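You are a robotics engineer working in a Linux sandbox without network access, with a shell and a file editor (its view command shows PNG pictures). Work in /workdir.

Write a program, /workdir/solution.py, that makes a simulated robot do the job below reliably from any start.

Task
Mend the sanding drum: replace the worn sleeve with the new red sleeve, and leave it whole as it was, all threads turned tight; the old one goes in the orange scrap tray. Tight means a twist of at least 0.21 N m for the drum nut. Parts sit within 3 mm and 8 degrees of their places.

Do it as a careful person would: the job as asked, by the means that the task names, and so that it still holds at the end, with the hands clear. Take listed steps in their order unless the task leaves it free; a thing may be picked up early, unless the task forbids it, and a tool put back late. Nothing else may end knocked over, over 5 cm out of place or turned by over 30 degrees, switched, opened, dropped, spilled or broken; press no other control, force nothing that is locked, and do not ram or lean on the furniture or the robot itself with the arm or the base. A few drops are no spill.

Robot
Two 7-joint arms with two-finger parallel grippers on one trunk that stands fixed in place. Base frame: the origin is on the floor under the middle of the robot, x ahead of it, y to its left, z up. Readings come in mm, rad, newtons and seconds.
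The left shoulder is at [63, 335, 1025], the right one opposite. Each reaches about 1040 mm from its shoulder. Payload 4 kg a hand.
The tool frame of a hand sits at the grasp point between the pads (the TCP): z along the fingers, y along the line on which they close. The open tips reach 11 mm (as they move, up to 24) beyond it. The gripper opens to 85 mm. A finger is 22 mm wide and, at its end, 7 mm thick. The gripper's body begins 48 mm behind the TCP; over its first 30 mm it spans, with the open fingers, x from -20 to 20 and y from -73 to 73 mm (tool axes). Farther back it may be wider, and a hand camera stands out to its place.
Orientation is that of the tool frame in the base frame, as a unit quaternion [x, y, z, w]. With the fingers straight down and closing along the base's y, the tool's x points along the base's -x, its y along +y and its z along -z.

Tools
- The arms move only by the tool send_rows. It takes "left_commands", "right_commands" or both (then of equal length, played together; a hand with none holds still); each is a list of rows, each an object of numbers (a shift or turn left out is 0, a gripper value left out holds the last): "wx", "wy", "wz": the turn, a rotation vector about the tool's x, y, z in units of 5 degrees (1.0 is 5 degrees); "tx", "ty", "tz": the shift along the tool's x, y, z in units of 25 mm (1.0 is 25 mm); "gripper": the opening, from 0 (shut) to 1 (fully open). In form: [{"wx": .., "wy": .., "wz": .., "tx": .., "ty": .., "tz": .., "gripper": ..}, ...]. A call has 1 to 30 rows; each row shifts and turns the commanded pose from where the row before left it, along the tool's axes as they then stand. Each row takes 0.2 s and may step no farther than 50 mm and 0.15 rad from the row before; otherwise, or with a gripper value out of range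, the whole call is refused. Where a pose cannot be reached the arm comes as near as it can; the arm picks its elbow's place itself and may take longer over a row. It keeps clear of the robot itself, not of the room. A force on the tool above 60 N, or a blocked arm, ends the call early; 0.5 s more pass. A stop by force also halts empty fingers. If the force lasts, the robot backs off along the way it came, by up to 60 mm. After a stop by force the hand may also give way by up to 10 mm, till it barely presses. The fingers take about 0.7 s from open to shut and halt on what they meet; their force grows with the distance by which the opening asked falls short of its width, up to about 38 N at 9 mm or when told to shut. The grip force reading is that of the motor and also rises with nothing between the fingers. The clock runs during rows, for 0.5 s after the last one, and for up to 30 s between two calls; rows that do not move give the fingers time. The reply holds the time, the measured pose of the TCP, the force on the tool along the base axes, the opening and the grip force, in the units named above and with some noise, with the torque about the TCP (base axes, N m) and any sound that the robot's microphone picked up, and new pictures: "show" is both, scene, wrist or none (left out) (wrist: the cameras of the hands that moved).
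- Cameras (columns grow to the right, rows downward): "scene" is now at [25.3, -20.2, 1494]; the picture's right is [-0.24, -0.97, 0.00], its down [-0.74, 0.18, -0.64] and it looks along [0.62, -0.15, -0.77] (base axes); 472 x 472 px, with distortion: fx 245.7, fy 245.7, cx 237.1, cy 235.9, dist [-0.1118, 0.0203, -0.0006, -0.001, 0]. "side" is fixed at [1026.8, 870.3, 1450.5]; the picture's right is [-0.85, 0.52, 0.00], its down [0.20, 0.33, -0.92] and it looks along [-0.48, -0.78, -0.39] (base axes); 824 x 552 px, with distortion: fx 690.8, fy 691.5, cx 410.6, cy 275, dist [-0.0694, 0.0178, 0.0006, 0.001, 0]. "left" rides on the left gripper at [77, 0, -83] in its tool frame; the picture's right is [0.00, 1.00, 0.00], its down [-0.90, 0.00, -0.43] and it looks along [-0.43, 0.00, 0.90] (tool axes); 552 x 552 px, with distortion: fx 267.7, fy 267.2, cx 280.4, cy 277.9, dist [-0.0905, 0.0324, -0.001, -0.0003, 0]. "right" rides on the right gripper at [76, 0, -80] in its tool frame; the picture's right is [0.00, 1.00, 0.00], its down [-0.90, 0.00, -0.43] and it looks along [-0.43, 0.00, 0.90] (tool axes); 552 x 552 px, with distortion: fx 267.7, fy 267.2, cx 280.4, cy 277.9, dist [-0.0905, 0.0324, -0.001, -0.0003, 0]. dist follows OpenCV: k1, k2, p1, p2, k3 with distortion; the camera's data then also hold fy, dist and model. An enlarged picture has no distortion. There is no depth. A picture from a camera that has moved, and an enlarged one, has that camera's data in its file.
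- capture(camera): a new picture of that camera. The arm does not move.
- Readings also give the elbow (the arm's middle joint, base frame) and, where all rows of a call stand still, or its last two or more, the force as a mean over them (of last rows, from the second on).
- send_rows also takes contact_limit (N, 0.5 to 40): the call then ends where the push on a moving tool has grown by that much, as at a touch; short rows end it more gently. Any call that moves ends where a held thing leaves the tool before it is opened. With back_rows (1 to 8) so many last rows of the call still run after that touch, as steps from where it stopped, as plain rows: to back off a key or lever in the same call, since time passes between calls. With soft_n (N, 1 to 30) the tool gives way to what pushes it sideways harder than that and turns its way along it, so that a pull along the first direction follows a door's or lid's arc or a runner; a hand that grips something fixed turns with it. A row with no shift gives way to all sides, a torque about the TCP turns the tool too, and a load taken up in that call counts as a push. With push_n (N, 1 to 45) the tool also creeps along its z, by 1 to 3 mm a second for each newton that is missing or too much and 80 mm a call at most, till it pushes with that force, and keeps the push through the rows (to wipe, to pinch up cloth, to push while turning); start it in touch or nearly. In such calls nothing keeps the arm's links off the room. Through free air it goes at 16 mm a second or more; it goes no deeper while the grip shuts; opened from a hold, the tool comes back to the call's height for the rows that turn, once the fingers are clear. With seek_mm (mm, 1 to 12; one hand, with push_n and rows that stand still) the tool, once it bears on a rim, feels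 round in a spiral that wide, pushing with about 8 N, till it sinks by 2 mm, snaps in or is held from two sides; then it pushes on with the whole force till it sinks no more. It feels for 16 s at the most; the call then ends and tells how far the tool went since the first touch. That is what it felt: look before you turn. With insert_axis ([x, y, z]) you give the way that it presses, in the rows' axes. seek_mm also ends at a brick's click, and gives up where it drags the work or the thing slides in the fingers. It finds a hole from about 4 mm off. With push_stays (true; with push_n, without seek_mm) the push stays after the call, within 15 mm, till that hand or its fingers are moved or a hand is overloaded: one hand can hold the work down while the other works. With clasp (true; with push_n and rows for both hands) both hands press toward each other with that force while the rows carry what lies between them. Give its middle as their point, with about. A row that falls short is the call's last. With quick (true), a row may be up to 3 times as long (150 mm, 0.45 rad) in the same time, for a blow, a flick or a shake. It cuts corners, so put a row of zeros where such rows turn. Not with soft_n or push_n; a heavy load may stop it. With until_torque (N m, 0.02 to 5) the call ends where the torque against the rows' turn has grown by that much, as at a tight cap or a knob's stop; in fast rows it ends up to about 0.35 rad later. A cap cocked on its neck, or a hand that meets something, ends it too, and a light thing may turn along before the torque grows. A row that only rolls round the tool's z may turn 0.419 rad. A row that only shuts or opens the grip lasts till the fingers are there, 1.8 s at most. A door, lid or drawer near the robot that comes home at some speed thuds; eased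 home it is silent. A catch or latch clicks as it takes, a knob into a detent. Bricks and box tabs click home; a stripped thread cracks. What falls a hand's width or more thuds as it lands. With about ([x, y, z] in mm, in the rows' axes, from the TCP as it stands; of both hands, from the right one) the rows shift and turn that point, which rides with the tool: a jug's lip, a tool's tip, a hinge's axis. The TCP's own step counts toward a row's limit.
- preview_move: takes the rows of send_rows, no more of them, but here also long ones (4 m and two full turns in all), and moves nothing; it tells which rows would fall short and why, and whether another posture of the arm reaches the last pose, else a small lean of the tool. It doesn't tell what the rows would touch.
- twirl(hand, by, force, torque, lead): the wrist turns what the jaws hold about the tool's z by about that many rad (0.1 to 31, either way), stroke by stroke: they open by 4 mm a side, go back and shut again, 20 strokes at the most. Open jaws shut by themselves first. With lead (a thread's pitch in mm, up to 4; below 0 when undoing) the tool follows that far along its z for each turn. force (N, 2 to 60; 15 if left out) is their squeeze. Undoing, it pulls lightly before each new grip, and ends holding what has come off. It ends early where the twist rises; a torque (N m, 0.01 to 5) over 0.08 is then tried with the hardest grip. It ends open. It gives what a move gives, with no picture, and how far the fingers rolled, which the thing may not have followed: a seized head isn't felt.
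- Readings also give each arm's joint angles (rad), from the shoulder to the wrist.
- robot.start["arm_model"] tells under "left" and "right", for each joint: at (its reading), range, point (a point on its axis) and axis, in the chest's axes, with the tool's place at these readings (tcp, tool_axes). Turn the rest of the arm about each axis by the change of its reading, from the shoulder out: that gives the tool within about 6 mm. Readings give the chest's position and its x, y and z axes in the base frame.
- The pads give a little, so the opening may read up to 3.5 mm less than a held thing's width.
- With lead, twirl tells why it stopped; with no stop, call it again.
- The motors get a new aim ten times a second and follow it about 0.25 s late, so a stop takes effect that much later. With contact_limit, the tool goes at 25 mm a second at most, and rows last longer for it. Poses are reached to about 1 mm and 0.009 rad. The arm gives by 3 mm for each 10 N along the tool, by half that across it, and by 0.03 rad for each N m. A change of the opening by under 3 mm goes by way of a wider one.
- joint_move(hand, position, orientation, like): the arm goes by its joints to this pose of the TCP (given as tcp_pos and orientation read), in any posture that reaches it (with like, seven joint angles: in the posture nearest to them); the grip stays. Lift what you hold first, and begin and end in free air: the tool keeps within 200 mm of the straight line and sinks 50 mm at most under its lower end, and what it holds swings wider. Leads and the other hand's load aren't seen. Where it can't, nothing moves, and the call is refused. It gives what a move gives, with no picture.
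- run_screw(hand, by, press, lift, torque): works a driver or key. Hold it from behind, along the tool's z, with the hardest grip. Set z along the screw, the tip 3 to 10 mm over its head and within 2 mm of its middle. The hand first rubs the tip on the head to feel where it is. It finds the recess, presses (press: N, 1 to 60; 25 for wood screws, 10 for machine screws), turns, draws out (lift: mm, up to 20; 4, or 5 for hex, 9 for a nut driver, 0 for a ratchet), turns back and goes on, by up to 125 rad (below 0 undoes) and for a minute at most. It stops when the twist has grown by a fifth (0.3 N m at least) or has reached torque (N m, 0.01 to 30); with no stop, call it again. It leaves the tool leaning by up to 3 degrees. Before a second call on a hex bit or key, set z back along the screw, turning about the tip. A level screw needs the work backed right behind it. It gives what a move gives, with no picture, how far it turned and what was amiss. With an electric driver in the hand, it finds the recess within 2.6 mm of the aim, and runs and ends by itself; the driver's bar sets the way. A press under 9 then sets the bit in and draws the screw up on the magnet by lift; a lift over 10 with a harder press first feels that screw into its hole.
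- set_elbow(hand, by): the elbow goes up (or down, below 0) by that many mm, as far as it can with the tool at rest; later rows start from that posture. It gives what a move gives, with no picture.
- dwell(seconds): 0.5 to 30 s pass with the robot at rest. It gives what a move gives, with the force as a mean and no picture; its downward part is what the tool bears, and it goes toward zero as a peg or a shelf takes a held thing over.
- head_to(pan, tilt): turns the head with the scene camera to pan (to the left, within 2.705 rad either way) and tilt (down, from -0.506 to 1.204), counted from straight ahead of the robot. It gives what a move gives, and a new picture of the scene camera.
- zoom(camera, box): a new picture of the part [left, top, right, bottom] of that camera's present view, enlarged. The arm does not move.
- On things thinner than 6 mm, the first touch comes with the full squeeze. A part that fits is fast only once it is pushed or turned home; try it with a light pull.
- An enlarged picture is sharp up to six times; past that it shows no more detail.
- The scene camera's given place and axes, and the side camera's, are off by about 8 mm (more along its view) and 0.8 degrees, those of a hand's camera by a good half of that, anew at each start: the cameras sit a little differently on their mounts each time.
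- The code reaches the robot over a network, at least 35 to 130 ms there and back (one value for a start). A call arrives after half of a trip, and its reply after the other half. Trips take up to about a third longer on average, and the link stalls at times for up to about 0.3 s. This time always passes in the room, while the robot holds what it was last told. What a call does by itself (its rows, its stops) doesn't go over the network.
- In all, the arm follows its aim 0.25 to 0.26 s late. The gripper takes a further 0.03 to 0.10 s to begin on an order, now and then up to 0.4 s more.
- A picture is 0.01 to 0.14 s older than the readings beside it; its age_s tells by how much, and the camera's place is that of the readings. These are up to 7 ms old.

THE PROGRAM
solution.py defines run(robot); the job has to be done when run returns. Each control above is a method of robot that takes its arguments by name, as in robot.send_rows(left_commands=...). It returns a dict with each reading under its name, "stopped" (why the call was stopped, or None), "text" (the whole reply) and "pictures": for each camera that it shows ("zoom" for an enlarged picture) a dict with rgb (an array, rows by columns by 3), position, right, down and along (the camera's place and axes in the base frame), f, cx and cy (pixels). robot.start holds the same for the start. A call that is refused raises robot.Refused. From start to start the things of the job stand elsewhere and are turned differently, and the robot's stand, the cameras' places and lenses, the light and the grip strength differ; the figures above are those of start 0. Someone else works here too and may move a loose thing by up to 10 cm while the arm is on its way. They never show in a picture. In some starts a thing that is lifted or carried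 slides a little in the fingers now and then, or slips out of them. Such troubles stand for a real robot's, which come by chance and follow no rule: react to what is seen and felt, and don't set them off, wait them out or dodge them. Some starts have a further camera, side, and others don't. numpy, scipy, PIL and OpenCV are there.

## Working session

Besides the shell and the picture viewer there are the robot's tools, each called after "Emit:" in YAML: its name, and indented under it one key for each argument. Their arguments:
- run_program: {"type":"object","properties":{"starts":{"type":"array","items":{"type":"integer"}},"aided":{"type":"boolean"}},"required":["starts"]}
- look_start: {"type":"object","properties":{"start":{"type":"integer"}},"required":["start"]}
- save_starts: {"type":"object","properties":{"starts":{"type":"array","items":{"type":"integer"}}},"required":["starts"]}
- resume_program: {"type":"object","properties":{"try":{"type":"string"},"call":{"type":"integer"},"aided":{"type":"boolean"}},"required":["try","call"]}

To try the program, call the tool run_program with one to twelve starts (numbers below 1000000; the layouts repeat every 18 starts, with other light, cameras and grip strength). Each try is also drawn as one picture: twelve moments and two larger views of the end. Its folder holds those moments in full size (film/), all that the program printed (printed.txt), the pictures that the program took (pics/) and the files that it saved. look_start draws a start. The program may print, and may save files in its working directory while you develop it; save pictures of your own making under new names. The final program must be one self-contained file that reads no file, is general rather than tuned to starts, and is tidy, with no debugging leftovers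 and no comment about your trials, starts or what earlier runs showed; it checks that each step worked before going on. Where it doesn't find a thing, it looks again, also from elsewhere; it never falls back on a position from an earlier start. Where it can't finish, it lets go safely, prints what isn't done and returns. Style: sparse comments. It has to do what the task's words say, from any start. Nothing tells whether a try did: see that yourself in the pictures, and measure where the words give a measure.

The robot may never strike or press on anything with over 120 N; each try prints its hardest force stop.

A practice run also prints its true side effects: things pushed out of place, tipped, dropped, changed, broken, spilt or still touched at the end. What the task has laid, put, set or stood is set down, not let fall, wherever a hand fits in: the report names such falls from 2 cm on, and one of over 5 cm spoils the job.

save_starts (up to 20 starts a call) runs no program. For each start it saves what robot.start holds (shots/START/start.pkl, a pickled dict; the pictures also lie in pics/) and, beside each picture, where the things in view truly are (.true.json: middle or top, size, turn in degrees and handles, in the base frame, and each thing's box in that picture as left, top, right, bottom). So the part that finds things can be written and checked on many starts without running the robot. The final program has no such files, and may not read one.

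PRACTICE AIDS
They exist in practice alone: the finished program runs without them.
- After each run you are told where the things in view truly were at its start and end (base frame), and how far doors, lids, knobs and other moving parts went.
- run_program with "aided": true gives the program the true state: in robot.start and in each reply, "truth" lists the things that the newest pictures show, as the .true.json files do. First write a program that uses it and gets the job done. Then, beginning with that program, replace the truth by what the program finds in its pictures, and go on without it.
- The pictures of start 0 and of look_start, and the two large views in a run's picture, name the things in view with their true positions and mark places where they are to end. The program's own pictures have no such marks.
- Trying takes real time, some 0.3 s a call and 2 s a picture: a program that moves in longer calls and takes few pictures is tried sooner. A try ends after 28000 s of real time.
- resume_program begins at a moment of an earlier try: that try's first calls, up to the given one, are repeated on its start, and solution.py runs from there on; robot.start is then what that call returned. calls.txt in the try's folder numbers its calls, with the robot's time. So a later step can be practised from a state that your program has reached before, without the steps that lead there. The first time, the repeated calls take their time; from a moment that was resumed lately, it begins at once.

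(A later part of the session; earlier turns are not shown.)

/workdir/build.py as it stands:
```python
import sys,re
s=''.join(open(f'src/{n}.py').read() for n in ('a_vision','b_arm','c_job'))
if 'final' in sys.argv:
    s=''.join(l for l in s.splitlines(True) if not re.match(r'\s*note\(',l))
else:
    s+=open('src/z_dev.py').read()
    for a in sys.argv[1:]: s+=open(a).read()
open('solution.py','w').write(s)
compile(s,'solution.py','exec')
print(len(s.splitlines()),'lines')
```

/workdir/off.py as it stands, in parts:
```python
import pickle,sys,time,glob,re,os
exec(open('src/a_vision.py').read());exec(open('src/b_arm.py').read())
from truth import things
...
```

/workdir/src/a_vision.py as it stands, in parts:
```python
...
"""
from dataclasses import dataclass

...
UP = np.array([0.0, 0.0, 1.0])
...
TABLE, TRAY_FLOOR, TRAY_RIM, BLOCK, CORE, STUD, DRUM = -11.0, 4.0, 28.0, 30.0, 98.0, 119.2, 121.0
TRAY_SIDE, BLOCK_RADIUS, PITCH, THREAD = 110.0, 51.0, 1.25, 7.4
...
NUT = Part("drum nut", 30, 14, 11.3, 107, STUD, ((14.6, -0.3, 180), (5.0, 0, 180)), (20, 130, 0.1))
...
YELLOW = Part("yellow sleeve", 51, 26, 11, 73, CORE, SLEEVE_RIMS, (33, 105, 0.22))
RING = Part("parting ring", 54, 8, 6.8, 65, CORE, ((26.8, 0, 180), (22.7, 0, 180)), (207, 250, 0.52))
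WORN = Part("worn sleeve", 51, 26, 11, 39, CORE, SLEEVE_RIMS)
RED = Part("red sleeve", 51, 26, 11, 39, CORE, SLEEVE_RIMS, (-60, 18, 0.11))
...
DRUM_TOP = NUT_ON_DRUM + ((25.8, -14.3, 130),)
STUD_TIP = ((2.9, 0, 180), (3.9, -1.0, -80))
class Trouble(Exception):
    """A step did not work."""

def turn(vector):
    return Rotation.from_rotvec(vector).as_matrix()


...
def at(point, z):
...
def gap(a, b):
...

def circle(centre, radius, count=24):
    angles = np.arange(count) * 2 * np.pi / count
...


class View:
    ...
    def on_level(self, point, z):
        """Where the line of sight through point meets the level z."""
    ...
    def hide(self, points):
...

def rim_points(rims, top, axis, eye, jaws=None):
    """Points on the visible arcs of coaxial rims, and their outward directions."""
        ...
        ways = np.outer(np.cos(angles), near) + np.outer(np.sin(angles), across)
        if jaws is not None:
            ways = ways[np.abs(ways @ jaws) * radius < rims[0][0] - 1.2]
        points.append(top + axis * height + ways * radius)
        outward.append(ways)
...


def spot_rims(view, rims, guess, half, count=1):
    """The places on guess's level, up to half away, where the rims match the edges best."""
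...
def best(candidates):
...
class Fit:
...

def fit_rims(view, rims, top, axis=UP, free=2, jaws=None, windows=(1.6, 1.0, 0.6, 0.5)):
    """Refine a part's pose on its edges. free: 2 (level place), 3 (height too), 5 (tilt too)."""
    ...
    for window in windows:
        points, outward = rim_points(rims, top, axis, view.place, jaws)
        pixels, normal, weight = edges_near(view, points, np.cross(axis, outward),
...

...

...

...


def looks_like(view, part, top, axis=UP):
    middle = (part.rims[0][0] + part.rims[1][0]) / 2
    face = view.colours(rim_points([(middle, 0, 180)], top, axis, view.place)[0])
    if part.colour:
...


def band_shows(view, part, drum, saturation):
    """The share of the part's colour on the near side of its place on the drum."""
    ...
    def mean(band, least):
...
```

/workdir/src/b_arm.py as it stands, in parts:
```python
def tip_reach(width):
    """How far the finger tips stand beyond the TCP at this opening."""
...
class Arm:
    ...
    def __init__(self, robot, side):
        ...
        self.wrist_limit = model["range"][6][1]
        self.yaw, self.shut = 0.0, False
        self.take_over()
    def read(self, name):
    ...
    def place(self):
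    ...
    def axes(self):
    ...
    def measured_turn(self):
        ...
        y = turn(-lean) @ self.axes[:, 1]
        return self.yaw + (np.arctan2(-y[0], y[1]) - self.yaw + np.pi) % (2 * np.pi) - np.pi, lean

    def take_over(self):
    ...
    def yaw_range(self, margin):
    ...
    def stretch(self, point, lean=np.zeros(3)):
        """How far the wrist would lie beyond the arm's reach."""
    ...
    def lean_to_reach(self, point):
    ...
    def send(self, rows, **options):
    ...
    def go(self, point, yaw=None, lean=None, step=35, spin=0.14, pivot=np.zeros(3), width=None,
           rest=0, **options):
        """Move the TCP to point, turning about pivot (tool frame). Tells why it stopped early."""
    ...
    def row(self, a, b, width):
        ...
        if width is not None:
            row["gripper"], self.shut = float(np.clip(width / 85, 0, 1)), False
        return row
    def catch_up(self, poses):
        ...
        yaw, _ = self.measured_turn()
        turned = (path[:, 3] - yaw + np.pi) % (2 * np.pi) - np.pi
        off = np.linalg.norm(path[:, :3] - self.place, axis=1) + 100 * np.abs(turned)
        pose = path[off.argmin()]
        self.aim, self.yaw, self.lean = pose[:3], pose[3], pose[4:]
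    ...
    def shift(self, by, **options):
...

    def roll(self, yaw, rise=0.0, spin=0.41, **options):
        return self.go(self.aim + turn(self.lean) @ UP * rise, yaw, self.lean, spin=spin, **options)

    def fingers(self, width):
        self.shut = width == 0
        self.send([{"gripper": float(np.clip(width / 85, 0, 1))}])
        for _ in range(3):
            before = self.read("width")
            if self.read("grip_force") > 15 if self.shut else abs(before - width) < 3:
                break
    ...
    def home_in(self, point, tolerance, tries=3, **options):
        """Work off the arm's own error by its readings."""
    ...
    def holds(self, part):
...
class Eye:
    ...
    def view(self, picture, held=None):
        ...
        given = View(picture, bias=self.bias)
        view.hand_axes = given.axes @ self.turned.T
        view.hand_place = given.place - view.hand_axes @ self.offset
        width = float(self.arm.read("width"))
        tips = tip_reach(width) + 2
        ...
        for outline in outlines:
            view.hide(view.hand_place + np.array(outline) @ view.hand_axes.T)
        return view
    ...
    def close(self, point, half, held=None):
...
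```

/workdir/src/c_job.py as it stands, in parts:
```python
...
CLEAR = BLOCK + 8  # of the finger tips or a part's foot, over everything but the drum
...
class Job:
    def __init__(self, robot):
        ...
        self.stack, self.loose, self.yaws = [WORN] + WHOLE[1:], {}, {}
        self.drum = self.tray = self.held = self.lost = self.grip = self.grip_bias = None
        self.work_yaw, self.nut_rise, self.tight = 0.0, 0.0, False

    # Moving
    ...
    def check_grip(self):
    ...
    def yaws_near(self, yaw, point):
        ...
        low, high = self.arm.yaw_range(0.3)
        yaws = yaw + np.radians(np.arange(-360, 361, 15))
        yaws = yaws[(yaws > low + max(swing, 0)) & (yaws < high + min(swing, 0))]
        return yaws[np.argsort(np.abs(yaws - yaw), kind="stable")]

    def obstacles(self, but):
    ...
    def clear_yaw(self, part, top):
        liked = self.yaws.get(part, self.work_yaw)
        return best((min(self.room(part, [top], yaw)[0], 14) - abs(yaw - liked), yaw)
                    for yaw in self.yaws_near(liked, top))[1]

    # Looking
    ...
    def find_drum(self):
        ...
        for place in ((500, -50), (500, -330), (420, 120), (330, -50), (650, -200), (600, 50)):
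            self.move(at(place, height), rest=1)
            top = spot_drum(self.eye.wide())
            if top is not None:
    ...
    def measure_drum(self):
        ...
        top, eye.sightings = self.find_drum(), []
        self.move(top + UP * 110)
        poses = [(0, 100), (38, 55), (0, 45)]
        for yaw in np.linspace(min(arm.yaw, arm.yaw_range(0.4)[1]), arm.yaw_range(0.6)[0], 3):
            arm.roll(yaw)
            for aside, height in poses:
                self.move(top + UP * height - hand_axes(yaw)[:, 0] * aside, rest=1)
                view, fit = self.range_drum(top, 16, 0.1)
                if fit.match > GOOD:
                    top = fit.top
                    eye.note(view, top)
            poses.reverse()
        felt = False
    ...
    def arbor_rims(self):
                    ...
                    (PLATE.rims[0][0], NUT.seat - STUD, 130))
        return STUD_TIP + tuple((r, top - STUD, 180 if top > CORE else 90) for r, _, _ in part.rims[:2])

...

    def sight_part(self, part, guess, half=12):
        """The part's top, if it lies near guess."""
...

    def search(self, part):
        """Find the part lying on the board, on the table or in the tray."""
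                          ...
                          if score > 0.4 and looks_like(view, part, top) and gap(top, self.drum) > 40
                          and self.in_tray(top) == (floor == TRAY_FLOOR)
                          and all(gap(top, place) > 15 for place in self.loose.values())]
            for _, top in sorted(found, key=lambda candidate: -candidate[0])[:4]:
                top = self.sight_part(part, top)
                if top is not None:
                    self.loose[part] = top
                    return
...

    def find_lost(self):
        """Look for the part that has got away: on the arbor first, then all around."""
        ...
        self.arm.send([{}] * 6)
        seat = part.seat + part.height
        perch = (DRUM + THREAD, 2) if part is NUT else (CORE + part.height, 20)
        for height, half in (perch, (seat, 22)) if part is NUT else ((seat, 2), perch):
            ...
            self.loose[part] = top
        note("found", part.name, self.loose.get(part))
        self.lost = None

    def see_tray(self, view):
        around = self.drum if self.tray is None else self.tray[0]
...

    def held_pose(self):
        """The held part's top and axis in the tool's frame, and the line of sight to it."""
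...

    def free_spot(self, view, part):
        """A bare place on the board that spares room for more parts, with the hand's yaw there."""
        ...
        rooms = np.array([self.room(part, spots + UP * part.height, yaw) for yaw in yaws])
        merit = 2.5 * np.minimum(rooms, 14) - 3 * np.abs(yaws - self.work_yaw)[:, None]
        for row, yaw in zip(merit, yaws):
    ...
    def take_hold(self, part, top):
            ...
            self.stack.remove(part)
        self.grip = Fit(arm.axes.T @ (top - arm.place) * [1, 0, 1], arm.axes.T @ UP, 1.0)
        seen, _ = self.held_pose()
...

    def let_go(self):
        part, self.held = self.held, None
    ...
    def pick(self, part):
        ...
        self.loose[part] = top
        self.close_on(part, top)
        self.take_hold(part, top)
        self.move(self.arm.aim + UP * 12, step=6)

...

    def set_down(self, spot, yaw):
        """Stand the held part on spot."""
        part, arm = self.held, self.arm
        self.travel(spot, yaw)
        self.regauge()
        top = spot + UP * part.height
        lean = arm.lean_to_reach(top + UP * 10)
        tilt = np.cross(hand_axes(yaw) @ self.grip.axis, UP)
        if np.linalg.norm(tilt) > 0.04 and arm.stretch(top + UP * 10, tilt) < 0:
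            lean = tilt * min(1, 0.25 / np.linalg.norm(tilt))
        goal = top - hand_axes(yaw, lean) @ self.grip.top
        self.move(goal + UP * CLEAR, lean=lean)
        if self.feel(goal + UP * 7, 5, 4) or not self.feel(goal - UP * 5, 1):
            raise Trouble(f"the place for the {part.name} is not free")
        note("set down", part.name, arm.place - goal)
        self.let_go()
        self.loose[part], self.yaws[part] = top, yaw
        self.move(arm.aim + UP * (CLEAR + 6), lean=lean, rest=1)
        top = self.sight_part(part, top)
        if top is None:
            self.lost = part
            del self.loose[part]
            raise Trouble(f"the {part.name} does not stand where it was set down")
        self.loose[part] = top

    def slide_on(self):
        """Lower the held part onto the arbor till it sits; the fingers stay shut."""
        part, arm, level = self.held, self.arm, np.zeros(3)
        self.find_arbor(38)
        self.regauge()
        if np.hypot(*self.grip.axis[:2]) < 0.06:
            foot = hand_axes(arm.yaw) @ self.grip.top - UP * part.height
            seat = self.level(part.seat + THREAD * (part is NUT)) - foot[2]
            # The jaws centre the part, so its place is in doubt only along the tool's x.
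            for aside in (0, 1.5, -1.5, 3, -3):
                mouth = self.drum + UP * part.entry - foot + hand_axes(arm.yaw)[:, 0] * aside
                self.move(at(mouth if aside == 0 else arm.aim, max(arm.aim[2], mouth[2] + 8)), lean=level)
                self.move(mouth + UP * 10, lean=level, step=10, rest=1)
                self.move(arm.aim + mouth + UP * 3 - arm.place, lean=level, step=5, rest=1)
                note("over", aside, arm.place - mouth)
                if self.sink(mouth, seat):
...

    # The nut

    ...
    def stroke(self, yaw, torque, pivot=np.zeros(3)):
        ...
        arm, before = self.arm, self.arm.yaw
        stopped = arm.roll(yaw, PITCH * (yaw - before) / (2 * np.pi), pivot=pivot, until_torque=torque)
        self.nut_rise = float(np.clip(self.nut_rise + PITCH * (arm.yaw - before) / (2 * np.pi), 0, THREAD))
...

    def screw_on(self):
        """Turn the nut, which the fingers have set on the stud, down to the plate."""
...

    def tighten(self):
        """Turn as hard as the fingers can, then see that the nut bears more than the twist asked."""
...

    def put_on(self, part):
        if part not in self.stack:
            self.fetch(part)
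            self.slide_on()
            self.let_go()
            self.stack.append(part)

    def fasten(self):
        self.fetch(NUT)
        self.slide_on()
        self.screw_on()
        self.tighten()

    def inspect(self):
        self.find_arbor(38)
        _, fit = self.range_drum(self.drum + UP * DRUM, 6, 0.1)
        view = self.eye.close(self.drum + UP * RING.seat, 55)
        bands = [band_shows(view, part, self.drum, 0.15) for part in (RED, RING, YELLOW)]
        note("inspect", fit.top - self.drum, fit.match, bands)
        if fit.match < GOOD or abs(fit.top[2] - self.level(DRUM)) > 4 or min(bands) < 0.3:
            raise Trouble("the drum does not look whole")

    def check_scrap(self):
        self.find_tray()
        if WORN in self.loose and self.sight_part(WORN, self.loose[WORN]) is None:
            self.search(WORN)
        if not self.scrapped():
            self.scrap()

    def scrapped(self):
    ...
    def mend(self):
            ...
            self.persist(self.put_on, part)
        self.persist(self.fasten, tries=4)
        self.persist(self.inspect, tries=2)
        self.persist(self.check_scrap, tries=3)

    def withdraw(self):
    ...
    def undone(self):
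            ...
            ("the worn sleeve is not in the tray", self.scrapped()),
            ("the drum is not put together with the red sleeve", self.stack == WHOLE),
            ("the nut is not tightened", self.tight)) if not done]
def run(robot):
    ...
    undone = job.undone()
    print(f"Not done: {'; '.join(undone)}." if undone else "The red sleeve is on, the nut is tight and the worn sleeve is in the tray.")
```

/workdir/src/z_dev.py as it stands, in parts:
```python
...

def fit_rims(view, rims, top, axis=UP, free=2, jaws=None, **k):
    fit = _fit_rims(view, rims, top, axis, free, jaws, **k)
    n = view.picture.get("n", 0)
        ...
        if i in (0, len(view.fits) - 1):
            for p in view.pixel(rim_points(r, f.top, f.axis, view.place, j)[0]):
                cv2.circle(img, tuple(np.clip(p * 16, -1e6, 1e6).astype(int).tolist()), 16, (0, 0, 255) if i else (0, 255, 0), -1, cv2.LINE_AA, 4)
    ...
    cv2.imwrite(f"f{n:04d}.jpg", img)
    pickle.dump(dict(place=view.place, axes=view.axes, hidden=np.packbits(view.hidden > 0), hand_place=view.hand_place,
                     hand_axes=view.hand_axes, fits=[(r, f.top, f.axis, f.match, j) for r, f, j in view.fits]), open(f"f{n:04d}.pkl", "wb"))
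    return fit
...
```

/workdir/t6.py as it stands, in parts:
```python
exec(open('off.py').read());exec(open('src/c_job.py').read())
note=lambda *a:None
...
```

```bash
cd /workdir && cp -r src v/src_014 && python - <<'EOF'
import re
def sub(path, old, new, count=1):
    s=open(path).read()
    assert s.count(old)>=1, old
    assert count!=1 or s.count(old)==1, (s.count(old), old)
    open(path,'w').write(s.replace(old,new))
def cut(path, start, end, new=''):
    s=open(path).read()
    i=s.index(start); j=s.index(end,i)
    open(path,'w').write(s[:i]+new+s[j:])
A,B,C,Z=('src/a_vision.py','src/b_arm.py','src/c_job.py','src/z_dev.py')

# ---- vision: upright parts only
sub(A,'''def circle(centre''','''def wrapped(angle):
    return (angle + np.pi) % (2 * np.pi) - np.pi


def circle(centre''')
sub(A,'def rim_points(rims, top, axis, eye, jaws=None):','def rim_points(rims, top, axis, eye):')
sub(A,'''        if jaws is not None:
            ways = ways[np.abs(ways @ jaws) * radius < rims[0][0] - 1.2]
''','')
sub(A,'free=2, jaws=None, windows','free=2, windows')
sub(A,'rim_points(rims, top, axis, view.place, jaws)','rim_points(rims, top, axis, view.place)')
sub(Z,'def fit_rims(view, rims, top, axis=UP, free=2, jaws=None, **k):','def fit_rims(view, rims, top, axis=UP, free=2, **k):\n    jaws = None')
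sub(Z,'_fit_rims(view, rims, top, axis, free, jaws, **k)','_fit_rims(view, rims, top, axis, free, **k)')
sub(Z,'view.place, j)[0]','view.place)[0]')
sub(Z,''', hand_place=view.hand_place,
                     hand_axes=view.hand_axes, fits''',', fits')

# ---- arm
sub(B,'self.yaw + (np.arctan2(-y[0], y[1]) - self.yaw + np.pi) % (2 * np.pi) - np.pi, lean','self.yaw + wrapped(np.arctan2(-y[0], y[1]) - self.yaw), lean')
sub(B,'''        turned = (path[:, 3] - yaw + np.pi) % (2 * np.pi) - np.pi
        off = np.linalg.norm(path[:, :3] - self.place, axis=1) + 100 * np.abs(turned)
''','''        off = np.linalg.norm(path[:, :3] - self.place, axis=1) + 100 * np.abs(wrapped(path[:, 3] - yaw))
''')
cut(B,'    def roll(self','    def fingers(','''    def roll(self, yaw, rise=0.0, pivot=np.zeros(3), spin=0.41, **options):
        swing = (hand_axes(self.yaw, self.lean) - hand_axes(yaw, self.lean)) @ pivot
        return self.go(self.aim + swing + UP * rise, yaw, self.lean, spin=spin, pivot=pivot, **options)

''')
sub(B,'''        view.hand_axes = given.axes @ self.turned.T
        view.hand_place = given.place - view.hand_axes @ self.offset
''','''        axes = given.axes @ self.turned.T
''')
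sub(B,'view.hide(view.hand_place + np.array(outline) @ view.hand_axes.T)','view.hide(given.place + (np.array(outline) - self.offset) @ axes.T)')
sub(B,'''            before = self.read("width")
            if self.read("grip_force") > 15 if self.shut else abs(before - width) < 3:''','''            if self.read("grip_force") > 15 if width == 0 else abs(self.read("width") - width) < 3:''')
sub(B,'''        self.shut = width == 0
''','')
sub(B,'row["gripper"], self.shut = float(np.clip(width / 85, 0, 1)), False','row["gripper"] = float(np.clip(width / 85, 0, 1))')
sub(B,'self.yaw, self.shut = 0.0, False','self.yaw = 0.0')

# ---- job
sub(C,'''        self.drum = self.tray = self.held = self.lost = self.grip = self.grip_bias = None
        self.work_yaw, self.nut_rise, self.tight = 0.0, 0.0, False
''','''        self.drum = self.tray = self.held = self.lost = self.grip_top = self.grip_axis = None
        self.work_yaw, self.nut_rise, self.tight, self.whole = 0.0, 0.0, False, False
''')
sub(C,'''        yaws = yaw + np.radians(np.arange(-360, 361, 15))
        yaws = yaws[(yaws > low + max(swing, 0)) & (yaws < high + min(swing, 0))]
        return yaws[np.argsort(np.abs(yaws - yaw), kind="stable")]
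''','''        yaws = low + (yaw - low + np.radians(np.arange(0, 360, 15))) % (2 * np.pi)
        yaws = yaws[(yaws > low + max(swing, 0)) & (yaws < high + min(swing, 0))]
        return yaws[np.argsort(np.abs(wrapped(yaws - yaw)) + 0.001 * np.abs(yaws - self.arm.yaw))]
''')
sub(C,'''        liked = self.yaws.get(part, self.work_yaw)
        return best((min(self.room(part, [top], yaw)[0], 14) - abs(yaw - liked), yaw)
                    for yaw in self.yaws_near(liked, top))[1]
''','''        yaws = self.yaws_near(self.yaws.get(part, self.work_yaw), top)
        return best((min(self.room(part, [top], yaw)[0], 14) - abs(yaw - yaws[0]), yaw) for yaw in yaws)[1]
''')
sub(C,'''            self.move(at(place, height), rest=1)
''','''            stand = at(place, height)
            self.move(stand, self.yaws_near(0.0, stand)[0], rest=1)
''')
sub(C,'''        self.move(top + UP * 110)
        poses = [(0, 100), (38, 55), (0, 45)]
        for yaw in np.linspace(min(arm.yaw, arm.yaw_range(0.4)[1]), arm.yaw_range(0.6)[0], 3):
''','''        self.move(top + UP * 110, self.yaws_near(0.0, top)[0])
        poses = [(0, 100), (38, 55), (0, 45)]
        for yaw in np.linspace(*sorted(arm.yaw_range(0.6), key=lambda end: abs(end - arm.yaw)), 3):
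''')
cut(C,'    def sight_part(self','    def search(self','''    def floors(self, point):
        return (TRAY_FLOOR,) if self.in_tray(point) else (0.0, TABLE)

    def sight_part(self, part, guess, half, floors=None):
        """The part's top, if it lies near guess. Its size tells on which of the floors it lies."""
        view, found = self.eye.close(guess, half + 0.65 * part.width, self.held), []
        for floor in floors or self.floors(guess):
            top = view.on_level(guess, self.level(floor + part.height))
            fit = fit_rims(view, part.rims, spot_rims(view, part.rims, top, half)[0][1])
            off = abs(fit_rims(view, part.rims, fit.top, free=3, windows=(1.0, 0.6)).top[2] - top[2])
            note("sight", part.name, floor, fit.top, fit.match, off)
            if fit.match > GOOD and off < 7 and looks_like(view, part, fit.top):
                found.append((fit.match - 0.02 * off, fit.top))
        return best(found)[1] if found else None

    def follow(self, part, half):
        """Look at a loose part again."""
        top = self.sight_part(part, self.loose.pop(part), half)
        if top is None:
            self.lost = part
            raise Trouble(f"the {part.name} is not where it was")
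        self.loose[part] = top
        return top

''')
sub(C,'and self.in_tray(top) == (floor == TRAY_FLOOR)','and floor in self.floors(top)')
sub(C,'top = self.sight_part(part, top)\n                if top','top = self.sight_part(part, top, 12)\n                if top')
cut(C,'        seat = part.seat + part.height\n','        note("found"','''        perch = (NUT.seat + THREAD, 2) if part is NUT else (CORE, 20)
        for floor, half in (perch, (part.seat, 22)) if part is NUT else ((part.seat, 2), perch):
            top = self.sight_part(part, self.drum + UP * (floor + part.height), half, [floor])
            if top is not None:
                break
        if top is None:
            self.search(part)
        elif gap(top, self.drum) < 4 and (floor == part.seat or part is NUT):
            self.stack.append(part)
            self.nut_rise = floor - part.seat
        else:
            self.loose[part] = top
''')
cut(C,'    def held_pose(self','    def free_spot(')
sub(C,'merit = 2.5 * np.minimum(rooms, 14) - 3 * np.abs(yaws - self.work_yaw)[:, None]','merit = 2.5 * np.minimum(rooms, 14) - 3 * np.abs(yaws - yaws[0])[:, None]')
cut(C,'        self.grip = Fit(arm.axes.T @ (top','    def let_go(','''        self.grip_top, self.grip_axis = arm.axes.T @ (top - arm.place) * [1, 0, 1], arm.axes.T @ UP

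''')
cut(C,'        top = self.sight_part(part, top)\n        if top is not None:\n            self.move(at(top, max(self.level(CLEAR)','        self.close_on(part, top)\n        self.take_hold(part, top)\n        self.move(self.arm.aim + UP * 12','''        top = self.follow(part, 20)
        self.move(at(top, max(self.level(CLEAR), top[2] + 12) + tip_reach(part.width)), rest=1)
        top = self.follow(part, 8)
''')
cut(C,'    def set_down(self','    # The nut','''    def set_down(self, spot, yaw):
        """Stand the held part on spot, by touch, since it may have slid in the fingers."""
        part, arm = self.held, self.arm
        self.travel(spot, yaw)
        top = spot + UP * part.height
        lean = arm.lean_to_reach(top + UP * 10)
        tilt = np.cross(hand_axes(yaw) @ self.grip_axis, UP)
        if np.linalg.norm(tilt) > 0.04 and arm.stretch(top + UP * 10, tilt) < 0:
            lean = tilt * min(1, 0.25 / np.linalg.norm(tilt))
        goal = top - hand_axes(yaw, lean) @ self.grip_top
        self.move(goal + UP * (CLEAR + 6), lean=lean)
        if self.feel(goal + UP * (part.depth + 2), 5, 4):
            raise Trouble(f"the place for the {part.name} is not free")
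        if not self.feel(goal - UP * (part.height - part.depth + 5), 1.2):
            raise Trouble(f"the {part.name} found nothing to stand on")
        note("set down", part.name, arm.place - goal)
        self.let_go()
        self.loose[part], self.yaws[part] = top, yaw
        self.move(at(arm.aim, goal[2] + CLEAR + 6), lean=lean, rest=1)
        self.follow(part, 15)

    def slide_on(self):
        """Lower the held part onto the arbor till it sits; tells how far off the expected height."""
        part, arm, level = self.held, self.arm, np.zeros(3)
        self.find_arbor(38)
        if np.hypot(*self.grip_axis[:2]) < 0.06:
            foot = hand_axes(arm.yaw) @ self.grip_top - UP * part.height
            seat = self.level(part.seat + THREAD * (part is NUT)) - foot[2]
            # The jaws centre the part, so its place is in doubt only along the tool's x.
            for aside in (0, 1.5, -1.5, 3, -3):
                mouth = self.drum + UP * part.entry - foot + hand_axes(arm.yaw)[:, 0] * aside
                self.move(at(mouth if aside == 0 else arm.aim, max(arm.aim[2], mouth[2] + 14)), lean=level)
                self.move(mouth + UP * 14, lean=level, step=10, rest=1)
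                self.feel(arm.aim + mouth + UP * 3 - arm.place, 3)
                note("over", aside, arm.place - mouth)
                if self.sink(mouth, seat):
                    return arm.place[2] - seat
        self.park(part)
        raise Trouble(f"the {part.name} does not go onto the arbor as it is held")

    def sink(self, mouth, seat):
        arm = self.arm
        error = (mouth - arm.place) * [1, 1, 0]
        for limit in (3, 4, 6):
            for z, step in ((mouth[2] - 3, 1.2), (seat + 5, 4), (seat - 22, 1.2)):
                if arm.aim[2] > z + 0.5:
                    met, error = self.feel(at(arm.aim + error, z), step, limit), 0
                    if met:
                        break
            note("seated", self.held.name, arm.place - at(mouth, seat), arm.read("ft_force"))
            if arm.place[2] < seat + 2.2:
                return True
        return self.held is not NUT and arm.place[2] < seat + 8

''')
sub(C,'''        arm.roll(yaw)
        arm.home_in(self.grip_place(NUT, self.nut_top()), 1.0, 1)
        arm.fingers(0)
        note("regrip", arm.place - self.grip_place(NUT, self.nut_top()), arm.read("ft_force"))
        if not arm.holds(NUT):
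            arm.fingers(NUT.width + 14)
            self.lost = self.stack.pop()
''','''        goal = self.grip_place(NUT, self.nut_top())
        arm.roll(yaw, goal[2] - arm.place[2])
        arm.home_in(goal, 1.0, 1)
        arm.fingers(0)
        note("regrip", arm.place - goal, arm.read("ft_force"))
        if not arm.holds(NUT):
            arm.fingers(NUT.width + 14)
            self.lost = self.stack.pop()
''')
sub(C,'PITCH * (yaw - before) / (2 * np.pi), pivot=pivot, until_torque=torque)','PITCH * (yaw - before) / (2 * np.pi), pivot, until_torque=torque)')
cut(C,'    def screw_on(self','    def tighten(','''    def start_nut(self):
        """Set the nut on the stud and give it its first turn."""
        arm = self.arm
        self.fetch(NUT)
        off = self.slide_on()
        low, high = arm.yaw_range(0.2)
        pivot = arm.axes.T @ (self.drum - arm.place) * [1, 1, 0]
        pivot, self.nut_rise = pivot * (np.linalg.norm(pivot) > 1.2), THREAD
        arm.shift(-UP * 0.5)
        arm.roll(high, 0, pivot, until_torque=0.2)
        self.stroke(low, 0.14, pivot)
        self.check_grip()
        if not self.nut_is_caught():
            self.nut_rise = THREAD
            if off < -1.5:
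                self.park(NUT)
                raise Trouble("the nut has slid in the fingers and missed the thread")
        self.held = None
        self.stack.append(NUT)

    def run_down(self):
        """Turn the nut down the thread to the plate."""
        low, high = self.arm.yaw_range(0.2)
        for _ in range(14):
            self.regrip_nut(high)
            if self.stroke(low, 0.14) and self.nut_rise < 1.3 * PITCH:
                self.nut_rise = 0.0
                return
            if self.nut_rise > THREAD - 1.5 * PITCH and not self.nut_is_caught():
                self.nut_rise = THREAD
        self.arm.fingers(NUT.width + 14)
        raise Trouble("the nut does not run down to the plate")

''')
cut(C,'    def put_on(self','    def check_scrap(','''    def put_on(self, part):
        if part in self.stack:
            return
        self.fetch(part)
        self.slide_on()
        self.let_go()
        self.rise()
        top = self.sight_part(part, self.drum + UP * (part.seat + part.height), 3, [part.seat])
        if top is None:
            self.lost = part
            raise Trouble(f"the {part.name} does not sit on the arbor")
        self.stack.append(part)

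    def fasten(self):
        self.start_nut()
        self.run_down()
        self.tighten()

    def inspect(self):
        self.find_arbor(-40)
        view = self.eye.close(self.drum + UP * YELLOW.seat, 65)
        fit = fit_rims(view, DRUM_TOP, self.drum + UP * DRUM)
        bands = [band_shows(view, part, self.drum, 0.15) for part in (RED, RING, YELLOW)]
        note("inspect", fit.top - self.drum, fit.match, bands)
        self.whole = fit.match > GOOD and min(bands) > 0.3
        if not self.whole:
            raise Trouble("the drum does not look whole")

''')
sub(C,'self.sight_part(WORN, self.loose[WORN]) is None','self.sight_part(WORN, self.loose[WORN], 12) is None')
sub(C,'''        self.persist(self.fasten, tries=4)
        self.persist(self.inspect, tries=2)
        self.persist(self.check_scrap, tries=3)
''','''        self.persist(self.fasten)
        self.persist(self.check_scrap, tries=3)
        self.persist(self.inspect, tries=2)
''')
sub(C,'("the drum is not put together with the red sleeve", self.stack == WHOLE)','("the drum is not seen whole with the red sleeve", self.whole)')
sub(C,'''    print(f"Not done: {'; '.join(undone)}." if undone else "The red sleeve is on, the nut is tight and the worn sleeve is in the tray.")''','''    print(f"Not done: {'; '.join(undone)}." if undone else "The drum is mended.")''')
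EOF
grep -n "self.grip\b\|regauge\|held_pose\|grip_bias" src/*.py; python build.py
```

```text
1247 lines
```

```bash
cd /workdir && cat > ed.py <<'EOF'
def sub(path, old, new, count=1):
    s=open(path).read()
    assert s.count(old)>=1, old
    assert count!=1 or s.count(old)==1, (s.count(old), old)
    open(path,'w').write(s.replace(old,new))
def cut(path, start, end, new=''):
    s=open(path).read()
    i=s.index(start); j=s.index(end,i)
    open(path,'w').write(s[:i]+new+s[j:])
A,B,C,Z=('src/a_vision.py','src/b_arm.py','src/c_job.py','src/z_dev.py')
EOF
python - <<'EOF'
from ed import *
sub(A,'from dataclasses import dataclass','from dataclasses import dataclass, replace')
sub(A,'''def turn(vector):''','''def on_arbor(part):
    """The part with only those arcs of its rims that the core leaves in sight."""
    if part.seat + part.height > CORE:
        return part
    return replace(part, rims=tuple((radius, z, min(arc, 80)) for radius, z, arc in part.rims))


def turn(vector):''')
sub(A,'rim_points([(middle, 0, 180)], top, axis, view.place)','rim_points([(middle, 0, part.rims[0][2])], top, axis, view.place)')
sub(C,'return STUD_TIP + tuple((r, top - STUD, 180 if top > CORE else 90) for r, _, _ in part.rims[:2])','return STUD_TIP + tuple((r, top - STUD, arc) for r, _, arc in on_arbor(part).rims[:2])')
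sub(C,'if fit.match > GOOD and off < 7 and looks_like','if fit.match > GOOD and (floors or off < 7) and looks_like')
cut(C,'    def find_lost(self','    def see_tray(','''    def find_on_arbor(self, part):
        """Tell whether the part sits on the arbor or lies on top of it."""
        seated = (on_arbor(part), part.seat, 2)
        for look, floor, half in (((NUT, NUT.seat + THREAD, 2), (NUT, NUT.seat, 22)) if part is NUT
                                  else (seated, (part, CORE, 20))):
            top = self.sight_part(look, self.drum + UP * (floor + part.height), half, [floor])
            if top is None:
                continue
            if gap(top, self.drum) < 4 and floor != CORE:
                self.stack.append(part)
                self.nut_rise = floor - part.seat
            else:
                self.loose[part] = top
            return True
        return False

    def find_lost(self):
        """Look for the part that has got away: on the arbor first, then all around."""
        for swing in (0, -2.1):
            yaw = self.yaws_near(self.work_yaw + swing, self.drum)[0]
            self.travel(self.drum, yaw, width=85)
            self.arm.send([{}] * 6)
            if self.find_on_arbor(self.lost):
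                break
        else:
            self.search(self.lost)
        note("found", self.lost.name, self.loose.get(self.lost))
        self.lost = None

''')
sub(C,'''            if off < -1.5:
                self.park(NUT)
                raise Trouble("the nut has slid in the fingers and missed the thread")
        self.held = None
        self.stack.append(NUT)
''','''            if off < -1.5 and self.lift_off():
                self.park(NUT)
                raise Trouble("the nut has slid in the fingers and missed the thread")
        self.held, self.stack = None, list(WHOLE)
''')
cut(C,'        self.slide_on()\n        self.let_go()\n        self.rise()','    def fasten(','''        off = self.slide_on()
        self.let_go()
        note("sits", self.rise(), self.sight_part(on_arbor(part), self.drum + UP * (part.seat + part.height), 2, [part.seat]))
        if abs(off) < 2.2:
            self.stack.append(part)
        else:
            self.lost = part
            self.find_lost()
        if part not in self.stack:
            raise Trouble(f"the {part.name} does not sit on the arbor")

''')
EOF
cat > x_tight.py <<'EOF'


def _rel(job):
    r = job.robot.zoom(camera="right", box=[180, 180, 380, 380])
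    T = {t["name"]: t for t in r["truth"]}
    g = lambda n: T[n]["yaw"] if n in T else np.nan
    return wrapped(np.radians(g("drum nut") - g("drum arbor"))) * 57.296, g("drum arbor"), g("drum repair board")


def _tighten(self):
    arm = self.arm
    out = [("seat", _rel(self))]
    low, high = arm.yaw_range(0.2)
    def own(angle, spin):
        self.regrip_nut(high)
        s = arm.roll(high - angle, spin=spin)
        m = [arm.read("moment")[2]]
        arm.send([{}] * 3); m.append(arm.read("moment")[2])
        out.append((f"own {angle} {spin}", _rel(self), m, s, float(arm.read("grip_force"))))
    own(1.2, 0.1); own(2.4, 0.41); own(2.4, 0.41); own(1.2, 0.1); own(4.8, 0.41)
    for torque in (0.3, 0.4):
        arm.fingers(NUT.width + 9)
        arm.roll(np.mean(arm.yaw_range(0)))
        arm.home_in(self.grip_place(NUT, self.nut_top()), 1.0, 1)
        arm.reply = self.robot.twirl(hand=arm.side, by=4.0, force=60, torque=float(torque), lead=PITCH)
        arm.take_over()
        out.append((f"twirl {torque}", _rel(self), arm.reply["stopped"], arm.reply.get("fingers rolled")))
    for o in out:
        note("TIGHT", *o)
    self.tight = True


Job.tighten = _tighten
_start_nut = Job.start_nut


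def _start(self):
    if NUT in self.loose:
        shift = (self.drum[0] * 7.3) % 4 - 2
        self.yaws[NUT] = self.yaws.get(NUT, self.work_yaw) - 2.2 + shift
        note("PHASE", shift - 2.2)
    _start_nut(self)


Job.start_nut = _start
EOF
python build.py x_tight.py
```

```text
1308 lines
```

Emit:
run_program:
  starts: [2,3,4,5]
  aided: true

```text
start 2: the program ran to its end; ended at 633 s after 350 calls; force stops 0; side effects: none; picture: runs/016_start2/film.png
truly, at the start (base frame, mm): new red sleeve middle [448.0, 172.0, 823.0], turned 109.0 degrees; blue parting ring middle [513.0, 60.0, 879.0], turned 135.0 degrees; yellow sleeve middle [513.0, 60.0, 896.0], turned 135.0 degrees; pressure plate middle [513.0, 60.0, 913.0], turned 135.0 degrees; drum nut middle [513.0, 60.0, 924.0], turned 135.0 degrees; worn sleeve middle [513.0, 60.0, 862.0], turned 135.0 degrees; scrap top [608.0, -35.0, 814.0], turned 135.0 degrees; drum arbor middle [513.0, 60.0, 870.0], turned 135.0 degrees; orange scrap tray middle [608.0, -35.0, 824.0], turned 135.0 degrees; drum repair board middle [491.0, 39.0, 819.0], turned 135.0 degrees; hilt button middle [683.0, 167.0, 839.0], slid to -0.0 (shut 0.0, open 2.0); wooden mallet middle [693.0, 424.0, 829.0], turned -139.0 degrees
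truly, at the end (base frame, mm): new red sleeve middle [515.0, 54.0, 862.0], turned -80.0 degrees; blue parting ring middle [515.0, 53.0, 879.0], turned -50.0 degrees; yellow sleeve middle [515.0, 54.0, 896.0], turned -53.0 degrees; pressure plate middle [515.0, 53.0, 912.0], turned -62.0 degrees; drum nut middle [515.0, 54.0, 923.0], turned -46.0 degrees; worn sleeve middle [490.0, -87.0, 827.0], turned 107.0 degrees; scrap top [493.0, -89.0, 814.0], turned 84.0 degrees; drum arbor middle [515.0, 54.0, 870.0], turned -45.0 degrees; drum repair board middle [486.0, 60.0, 819.0], turned 79.0 degrees; orange scrap tray middle [493.0, -89.0, 824.0], turned 84.0 degrees; hilt button middle [694.0, 167.0, 839.0], slid to -0.0 (shut 0.0, open 2.0); prop hilt middle [730.0, 131.0, 818.0], turned 41.0 degrees; paste wax tin lid middle [778.0, 226.0, 830.0], turned 135.0 degrees; wooden mallet middle [693.0, 424.0, 829.0], turned -139.0 degrees; paste wax tin middle [778.0, 226.0, 816.0], turned 135.0 degrees
truly, parts that move: hilt button slides from 0 (shut) to 2 (open) mm: -0 at the start, -0 to -0 on the way, -0 at the end
The drum is mended.
calls 350 time 632.9

start 3: the program ran to its end; ended at 651 s after 356 calls; force stops 0; side effects: none; picture: runs/016_start3/film.png
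truly, at the start (base frame, mm): new red sleeve middle [449.0, -128.0, 823.0], turned 159.0 degrees; blue parting ring middle [548.0, -117.0, 879.0], turned 135.0 degrees; yellow sleeve middle [548.0, -117.0, 896.0], turned 135.0 degrees; pressure plate middle [548.0, -117.0, 913.0], turned 135.0 degrees; drum nut middle [548.0, -117.0, 924.0], turned 135.0 degrees; worn sleeve middle [548.0, -117.0, 862.0], turned 135.0 degrees; scrap top [643.0, -212.0, 814.0], turned 135.0 degrees; drum arbor middle [548.0, -117.0, 870.0], turned 135.0 degrees; wooden mallet middle [728.0, 247.0, 829.0], turned -139.0 degrees; drum repair board middle [527.0, -138.0, 819.0], turned 135.0 degrees; hilt button middle [718.0, -10.0, 839.0], slid to -0.0 (shut 0.0, open 2.0); prop hilt middle [756.0, -44.0, 818.0], turned 138.0 degrees; orange scrap tray middle [643.0, -212.0, 824.0], turned 135.0 degrees
truly, at the end (base frame, mm): new red sleeve middle [550.0, -116.0, 862.0], turned 137.0 degrees; blue parting ring middle [549.0, -116.0, 879.0], turned 111.0 degrees; yellow sleeve middle [550.0, -116.0, 896.0], turned 108.0 degrees; pressure plate middle [549.0, -116.0, 912.0], turned 133.0 degrees; drum nut middle [549.0, -116.0, 923.0], turned -28.0 degrees; worn sleeve middle [622.0, -232.0, 827.0], turned 111.0 degrees; scrap top [622.0, -231.0, 814.0], turned 123.0 degrees; drum arbor middle [549.0, -116.0, 870.0], turned 117.0 degrees; drum repair board middle [524.0, -131.0, 819.0], turned 120.0 degrees; orange scrap tray middle [622.0, -231.0, 824.0], turned 123.0 degrees; hilt button middle [718.0, -10.0, 839.0], slid to -0.0 (shut 0.0, open 2.0); prop hilt middle [756.0, -44.0, 818.0], turned 138.0 degrees; paste wax tin lid middle [813.0, 49.0, 830.0], turned 135.0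 degrees; wooden mallet middle [728.0, 247.0, 829.0], turned -139.0 degrees; paste wax tin middle [813.0, 49.0, 816.0], turned 135.0 degrees
truly, parts that move: hilt button slides from 0 (shut) to 2 (open) mm: -0 at the start, -0 to -0 on the way, -0 at the end
The drum is mended.
calls 356 time 650.6

start 4: the program ran to its end; ended at 761 s after 378 calls; force stops 0; side effects: none; picture: runs/016_start4/film.png
truly, at the start (base frame, mm): new red sleeve middle [554.0, 69.0, 823.0], turned 164.0 degrees; blue parting ring middle [654.0, -11.0, 879.0], turned 135.0 degrees; yellow sleeve middle [654.0, -11.0, 896.0], turned 135.0 degrees; pressure plate middle [654.0, -11.0, 913.0], turned 135.0 degrees; drum nut middle [654.0, -11.0, 924.0], turned 135.0 degrees; worn sleeve middle [654.0, -11.0, 862.0], turned 135.0 degrees; scrap top [750.0, -106.0, 814.0], turned 135.0 degrees; drum arbor middle [654.0, -11.0, 870.0], turned 135.0 degrees; drum repair board middle [633.0, -32.0, 819.0], turned 135.0 degrees
truly, at the end (base frame, mm): new red sleeve middle [656.0, -11.0, 862.0], turned 125.0 degrees; blue parting ring middle [657.0, -13.0, 879.0], turned 53.0 degrees; yellow sleeve middle [656.0, -11.0, 896.0], turned 94.0 degrees; pressure plate middle [657.0, -12.0, 912.0], turned 94.0 degrees; drum nut middle [656.0, -12.0, 923.0], turned 129.0 degrees; worn sleeve middle [710.0, -137.0, 827.0], turned 121.0 degrees; scrap top [711.0, -137.0, 814.0], turned 114.0 degrees; drum arbor middle [656.0, -12.0, 870.0], turned 104.0 degrees; drum repair board middle [628.0, -23.0, 819.0], turned 110.0 degrees; orange scrap tray middle [711.0, -137.0, 824.0], turned 114.0 degrees; hilt button middle [824.0, 96.0, 839.0], slid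 to -0.0 (shut 0.0, open 2.0); prop hilt middle [862.0, 62.0, 818.0], turned 138.0 degrees; paste wax tin lid middle [919.0, 156.0, 830.0], turned 135.0 degrees; wooden mallet middle [834.0, 354.0, 829.0], turned -139.0 degrees; paste wax tin middle [919.0, 156.0, 816.0], turned 135.0 degrees
truly, parts that move: hilt button slides from 0 (shut) to 2 (open) mm: -0 at the start, -0 to -0 on the way, -0 at the end
Trying again: the pressure plate left the fingers.
The drum is mended.
calls 378 time 761.4

start 5: the program ran to its end; ended at 637 s after 363 calls; force stops 0; side effects: none; picture: runs/016_start5/film.png
truly, at the start (base frame, mm): new red sleeve middle [370.0, 19.0, 823.0], turned -119.0 degrees; blue parting ring middle [513.0, -81.0, 879.0], turned 135.0 degrees; yellow sleeve middle [513.0, -81.0, 896.0], turned 135.0 degrees; pressure plate middle [513.0, -81.0, 913.0], turned 135.0 degrees; drum nut middle [513.0, -81.0, 924.0], turned 135.0 degrees; worn sleeve middle [513.0, -81.0, 862.0], turned 135.0 degrees; scrap top [608.0, -177.0, 814.0], turned 135.0 degrees; drum arbor middle [513.0, -81.0, 870.0], turned 135.0 degrees; wooden mallet middle [693.0, 283.0, 829.0], turned -139.0 degrees; hilt button middle [683.0, 25.0, 839.0], slid to -0.0 (shut 0.0, open 2.0); drum repair board middle [491.0, -103.0, 819.0], turned 135.0 degrees; orange scrap tray middle [608.0, -177.0, 824.0], turned 135.0 degrees; prop hilt middle [721.0, -9.0, 818.0], turned 138.0 degrees; paste wax tin lid middle [778.0, 85.0, 830.0], turned 135.0 degrees
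truly, at the end (base frame, mm): new red sleeve middle [512.0, -82.0, 862.0], turned -130.0 degrees; blue parting ring middle [512.0, -82.0, 879.0], turned 111.0 degrees; yellow sleeve middle [512.0, -82.0, 896.0], turned 108.0 degrees; pressure plate middle [513.0, -83.0, 912.0], turned 104.0 degrees; drum nut middle [512.0, -82.0, 923.0], turned -14.0 degrees; worn sleeve middle [588.0, -193.0, 827.0], turned 101.0 degrees; scrap top [589.0, -194.0, 814.0], turned 125.0 degrees; drum arbor middle [512.0, -82.0, 870.0], turned 118.0 degrees; drum repair board middle [487.0, -99.0, 819.0], turned 123.0 degrees; orange scrap tray middle [589.0, -194.0, 824.0], turned 125.0 degrees; hilt button middle [683.0, 25.0, 839.0], slid to -0.0 (shut 0.0, open 2.0); prop hilt middle [721.0, -9.0, 818.0], turned 138.0 degrees; wooden mallet middle [693.0, 283.0, 829.0], turned -139.0 degrees; paste wax tin lid middle [778.0, 85.0, 830.0], turned 135.0 degrees; paste wax tin middle [778.0, 85.0, 816.0], turned 135.0 degrees
truly, parts that move: hilt button slides from 0 (shut) to 2 (open) mm: -0 at the start, -0 to -0 on the way, -0 at the end
The drum is mended.
calls 363 time 637.0
```

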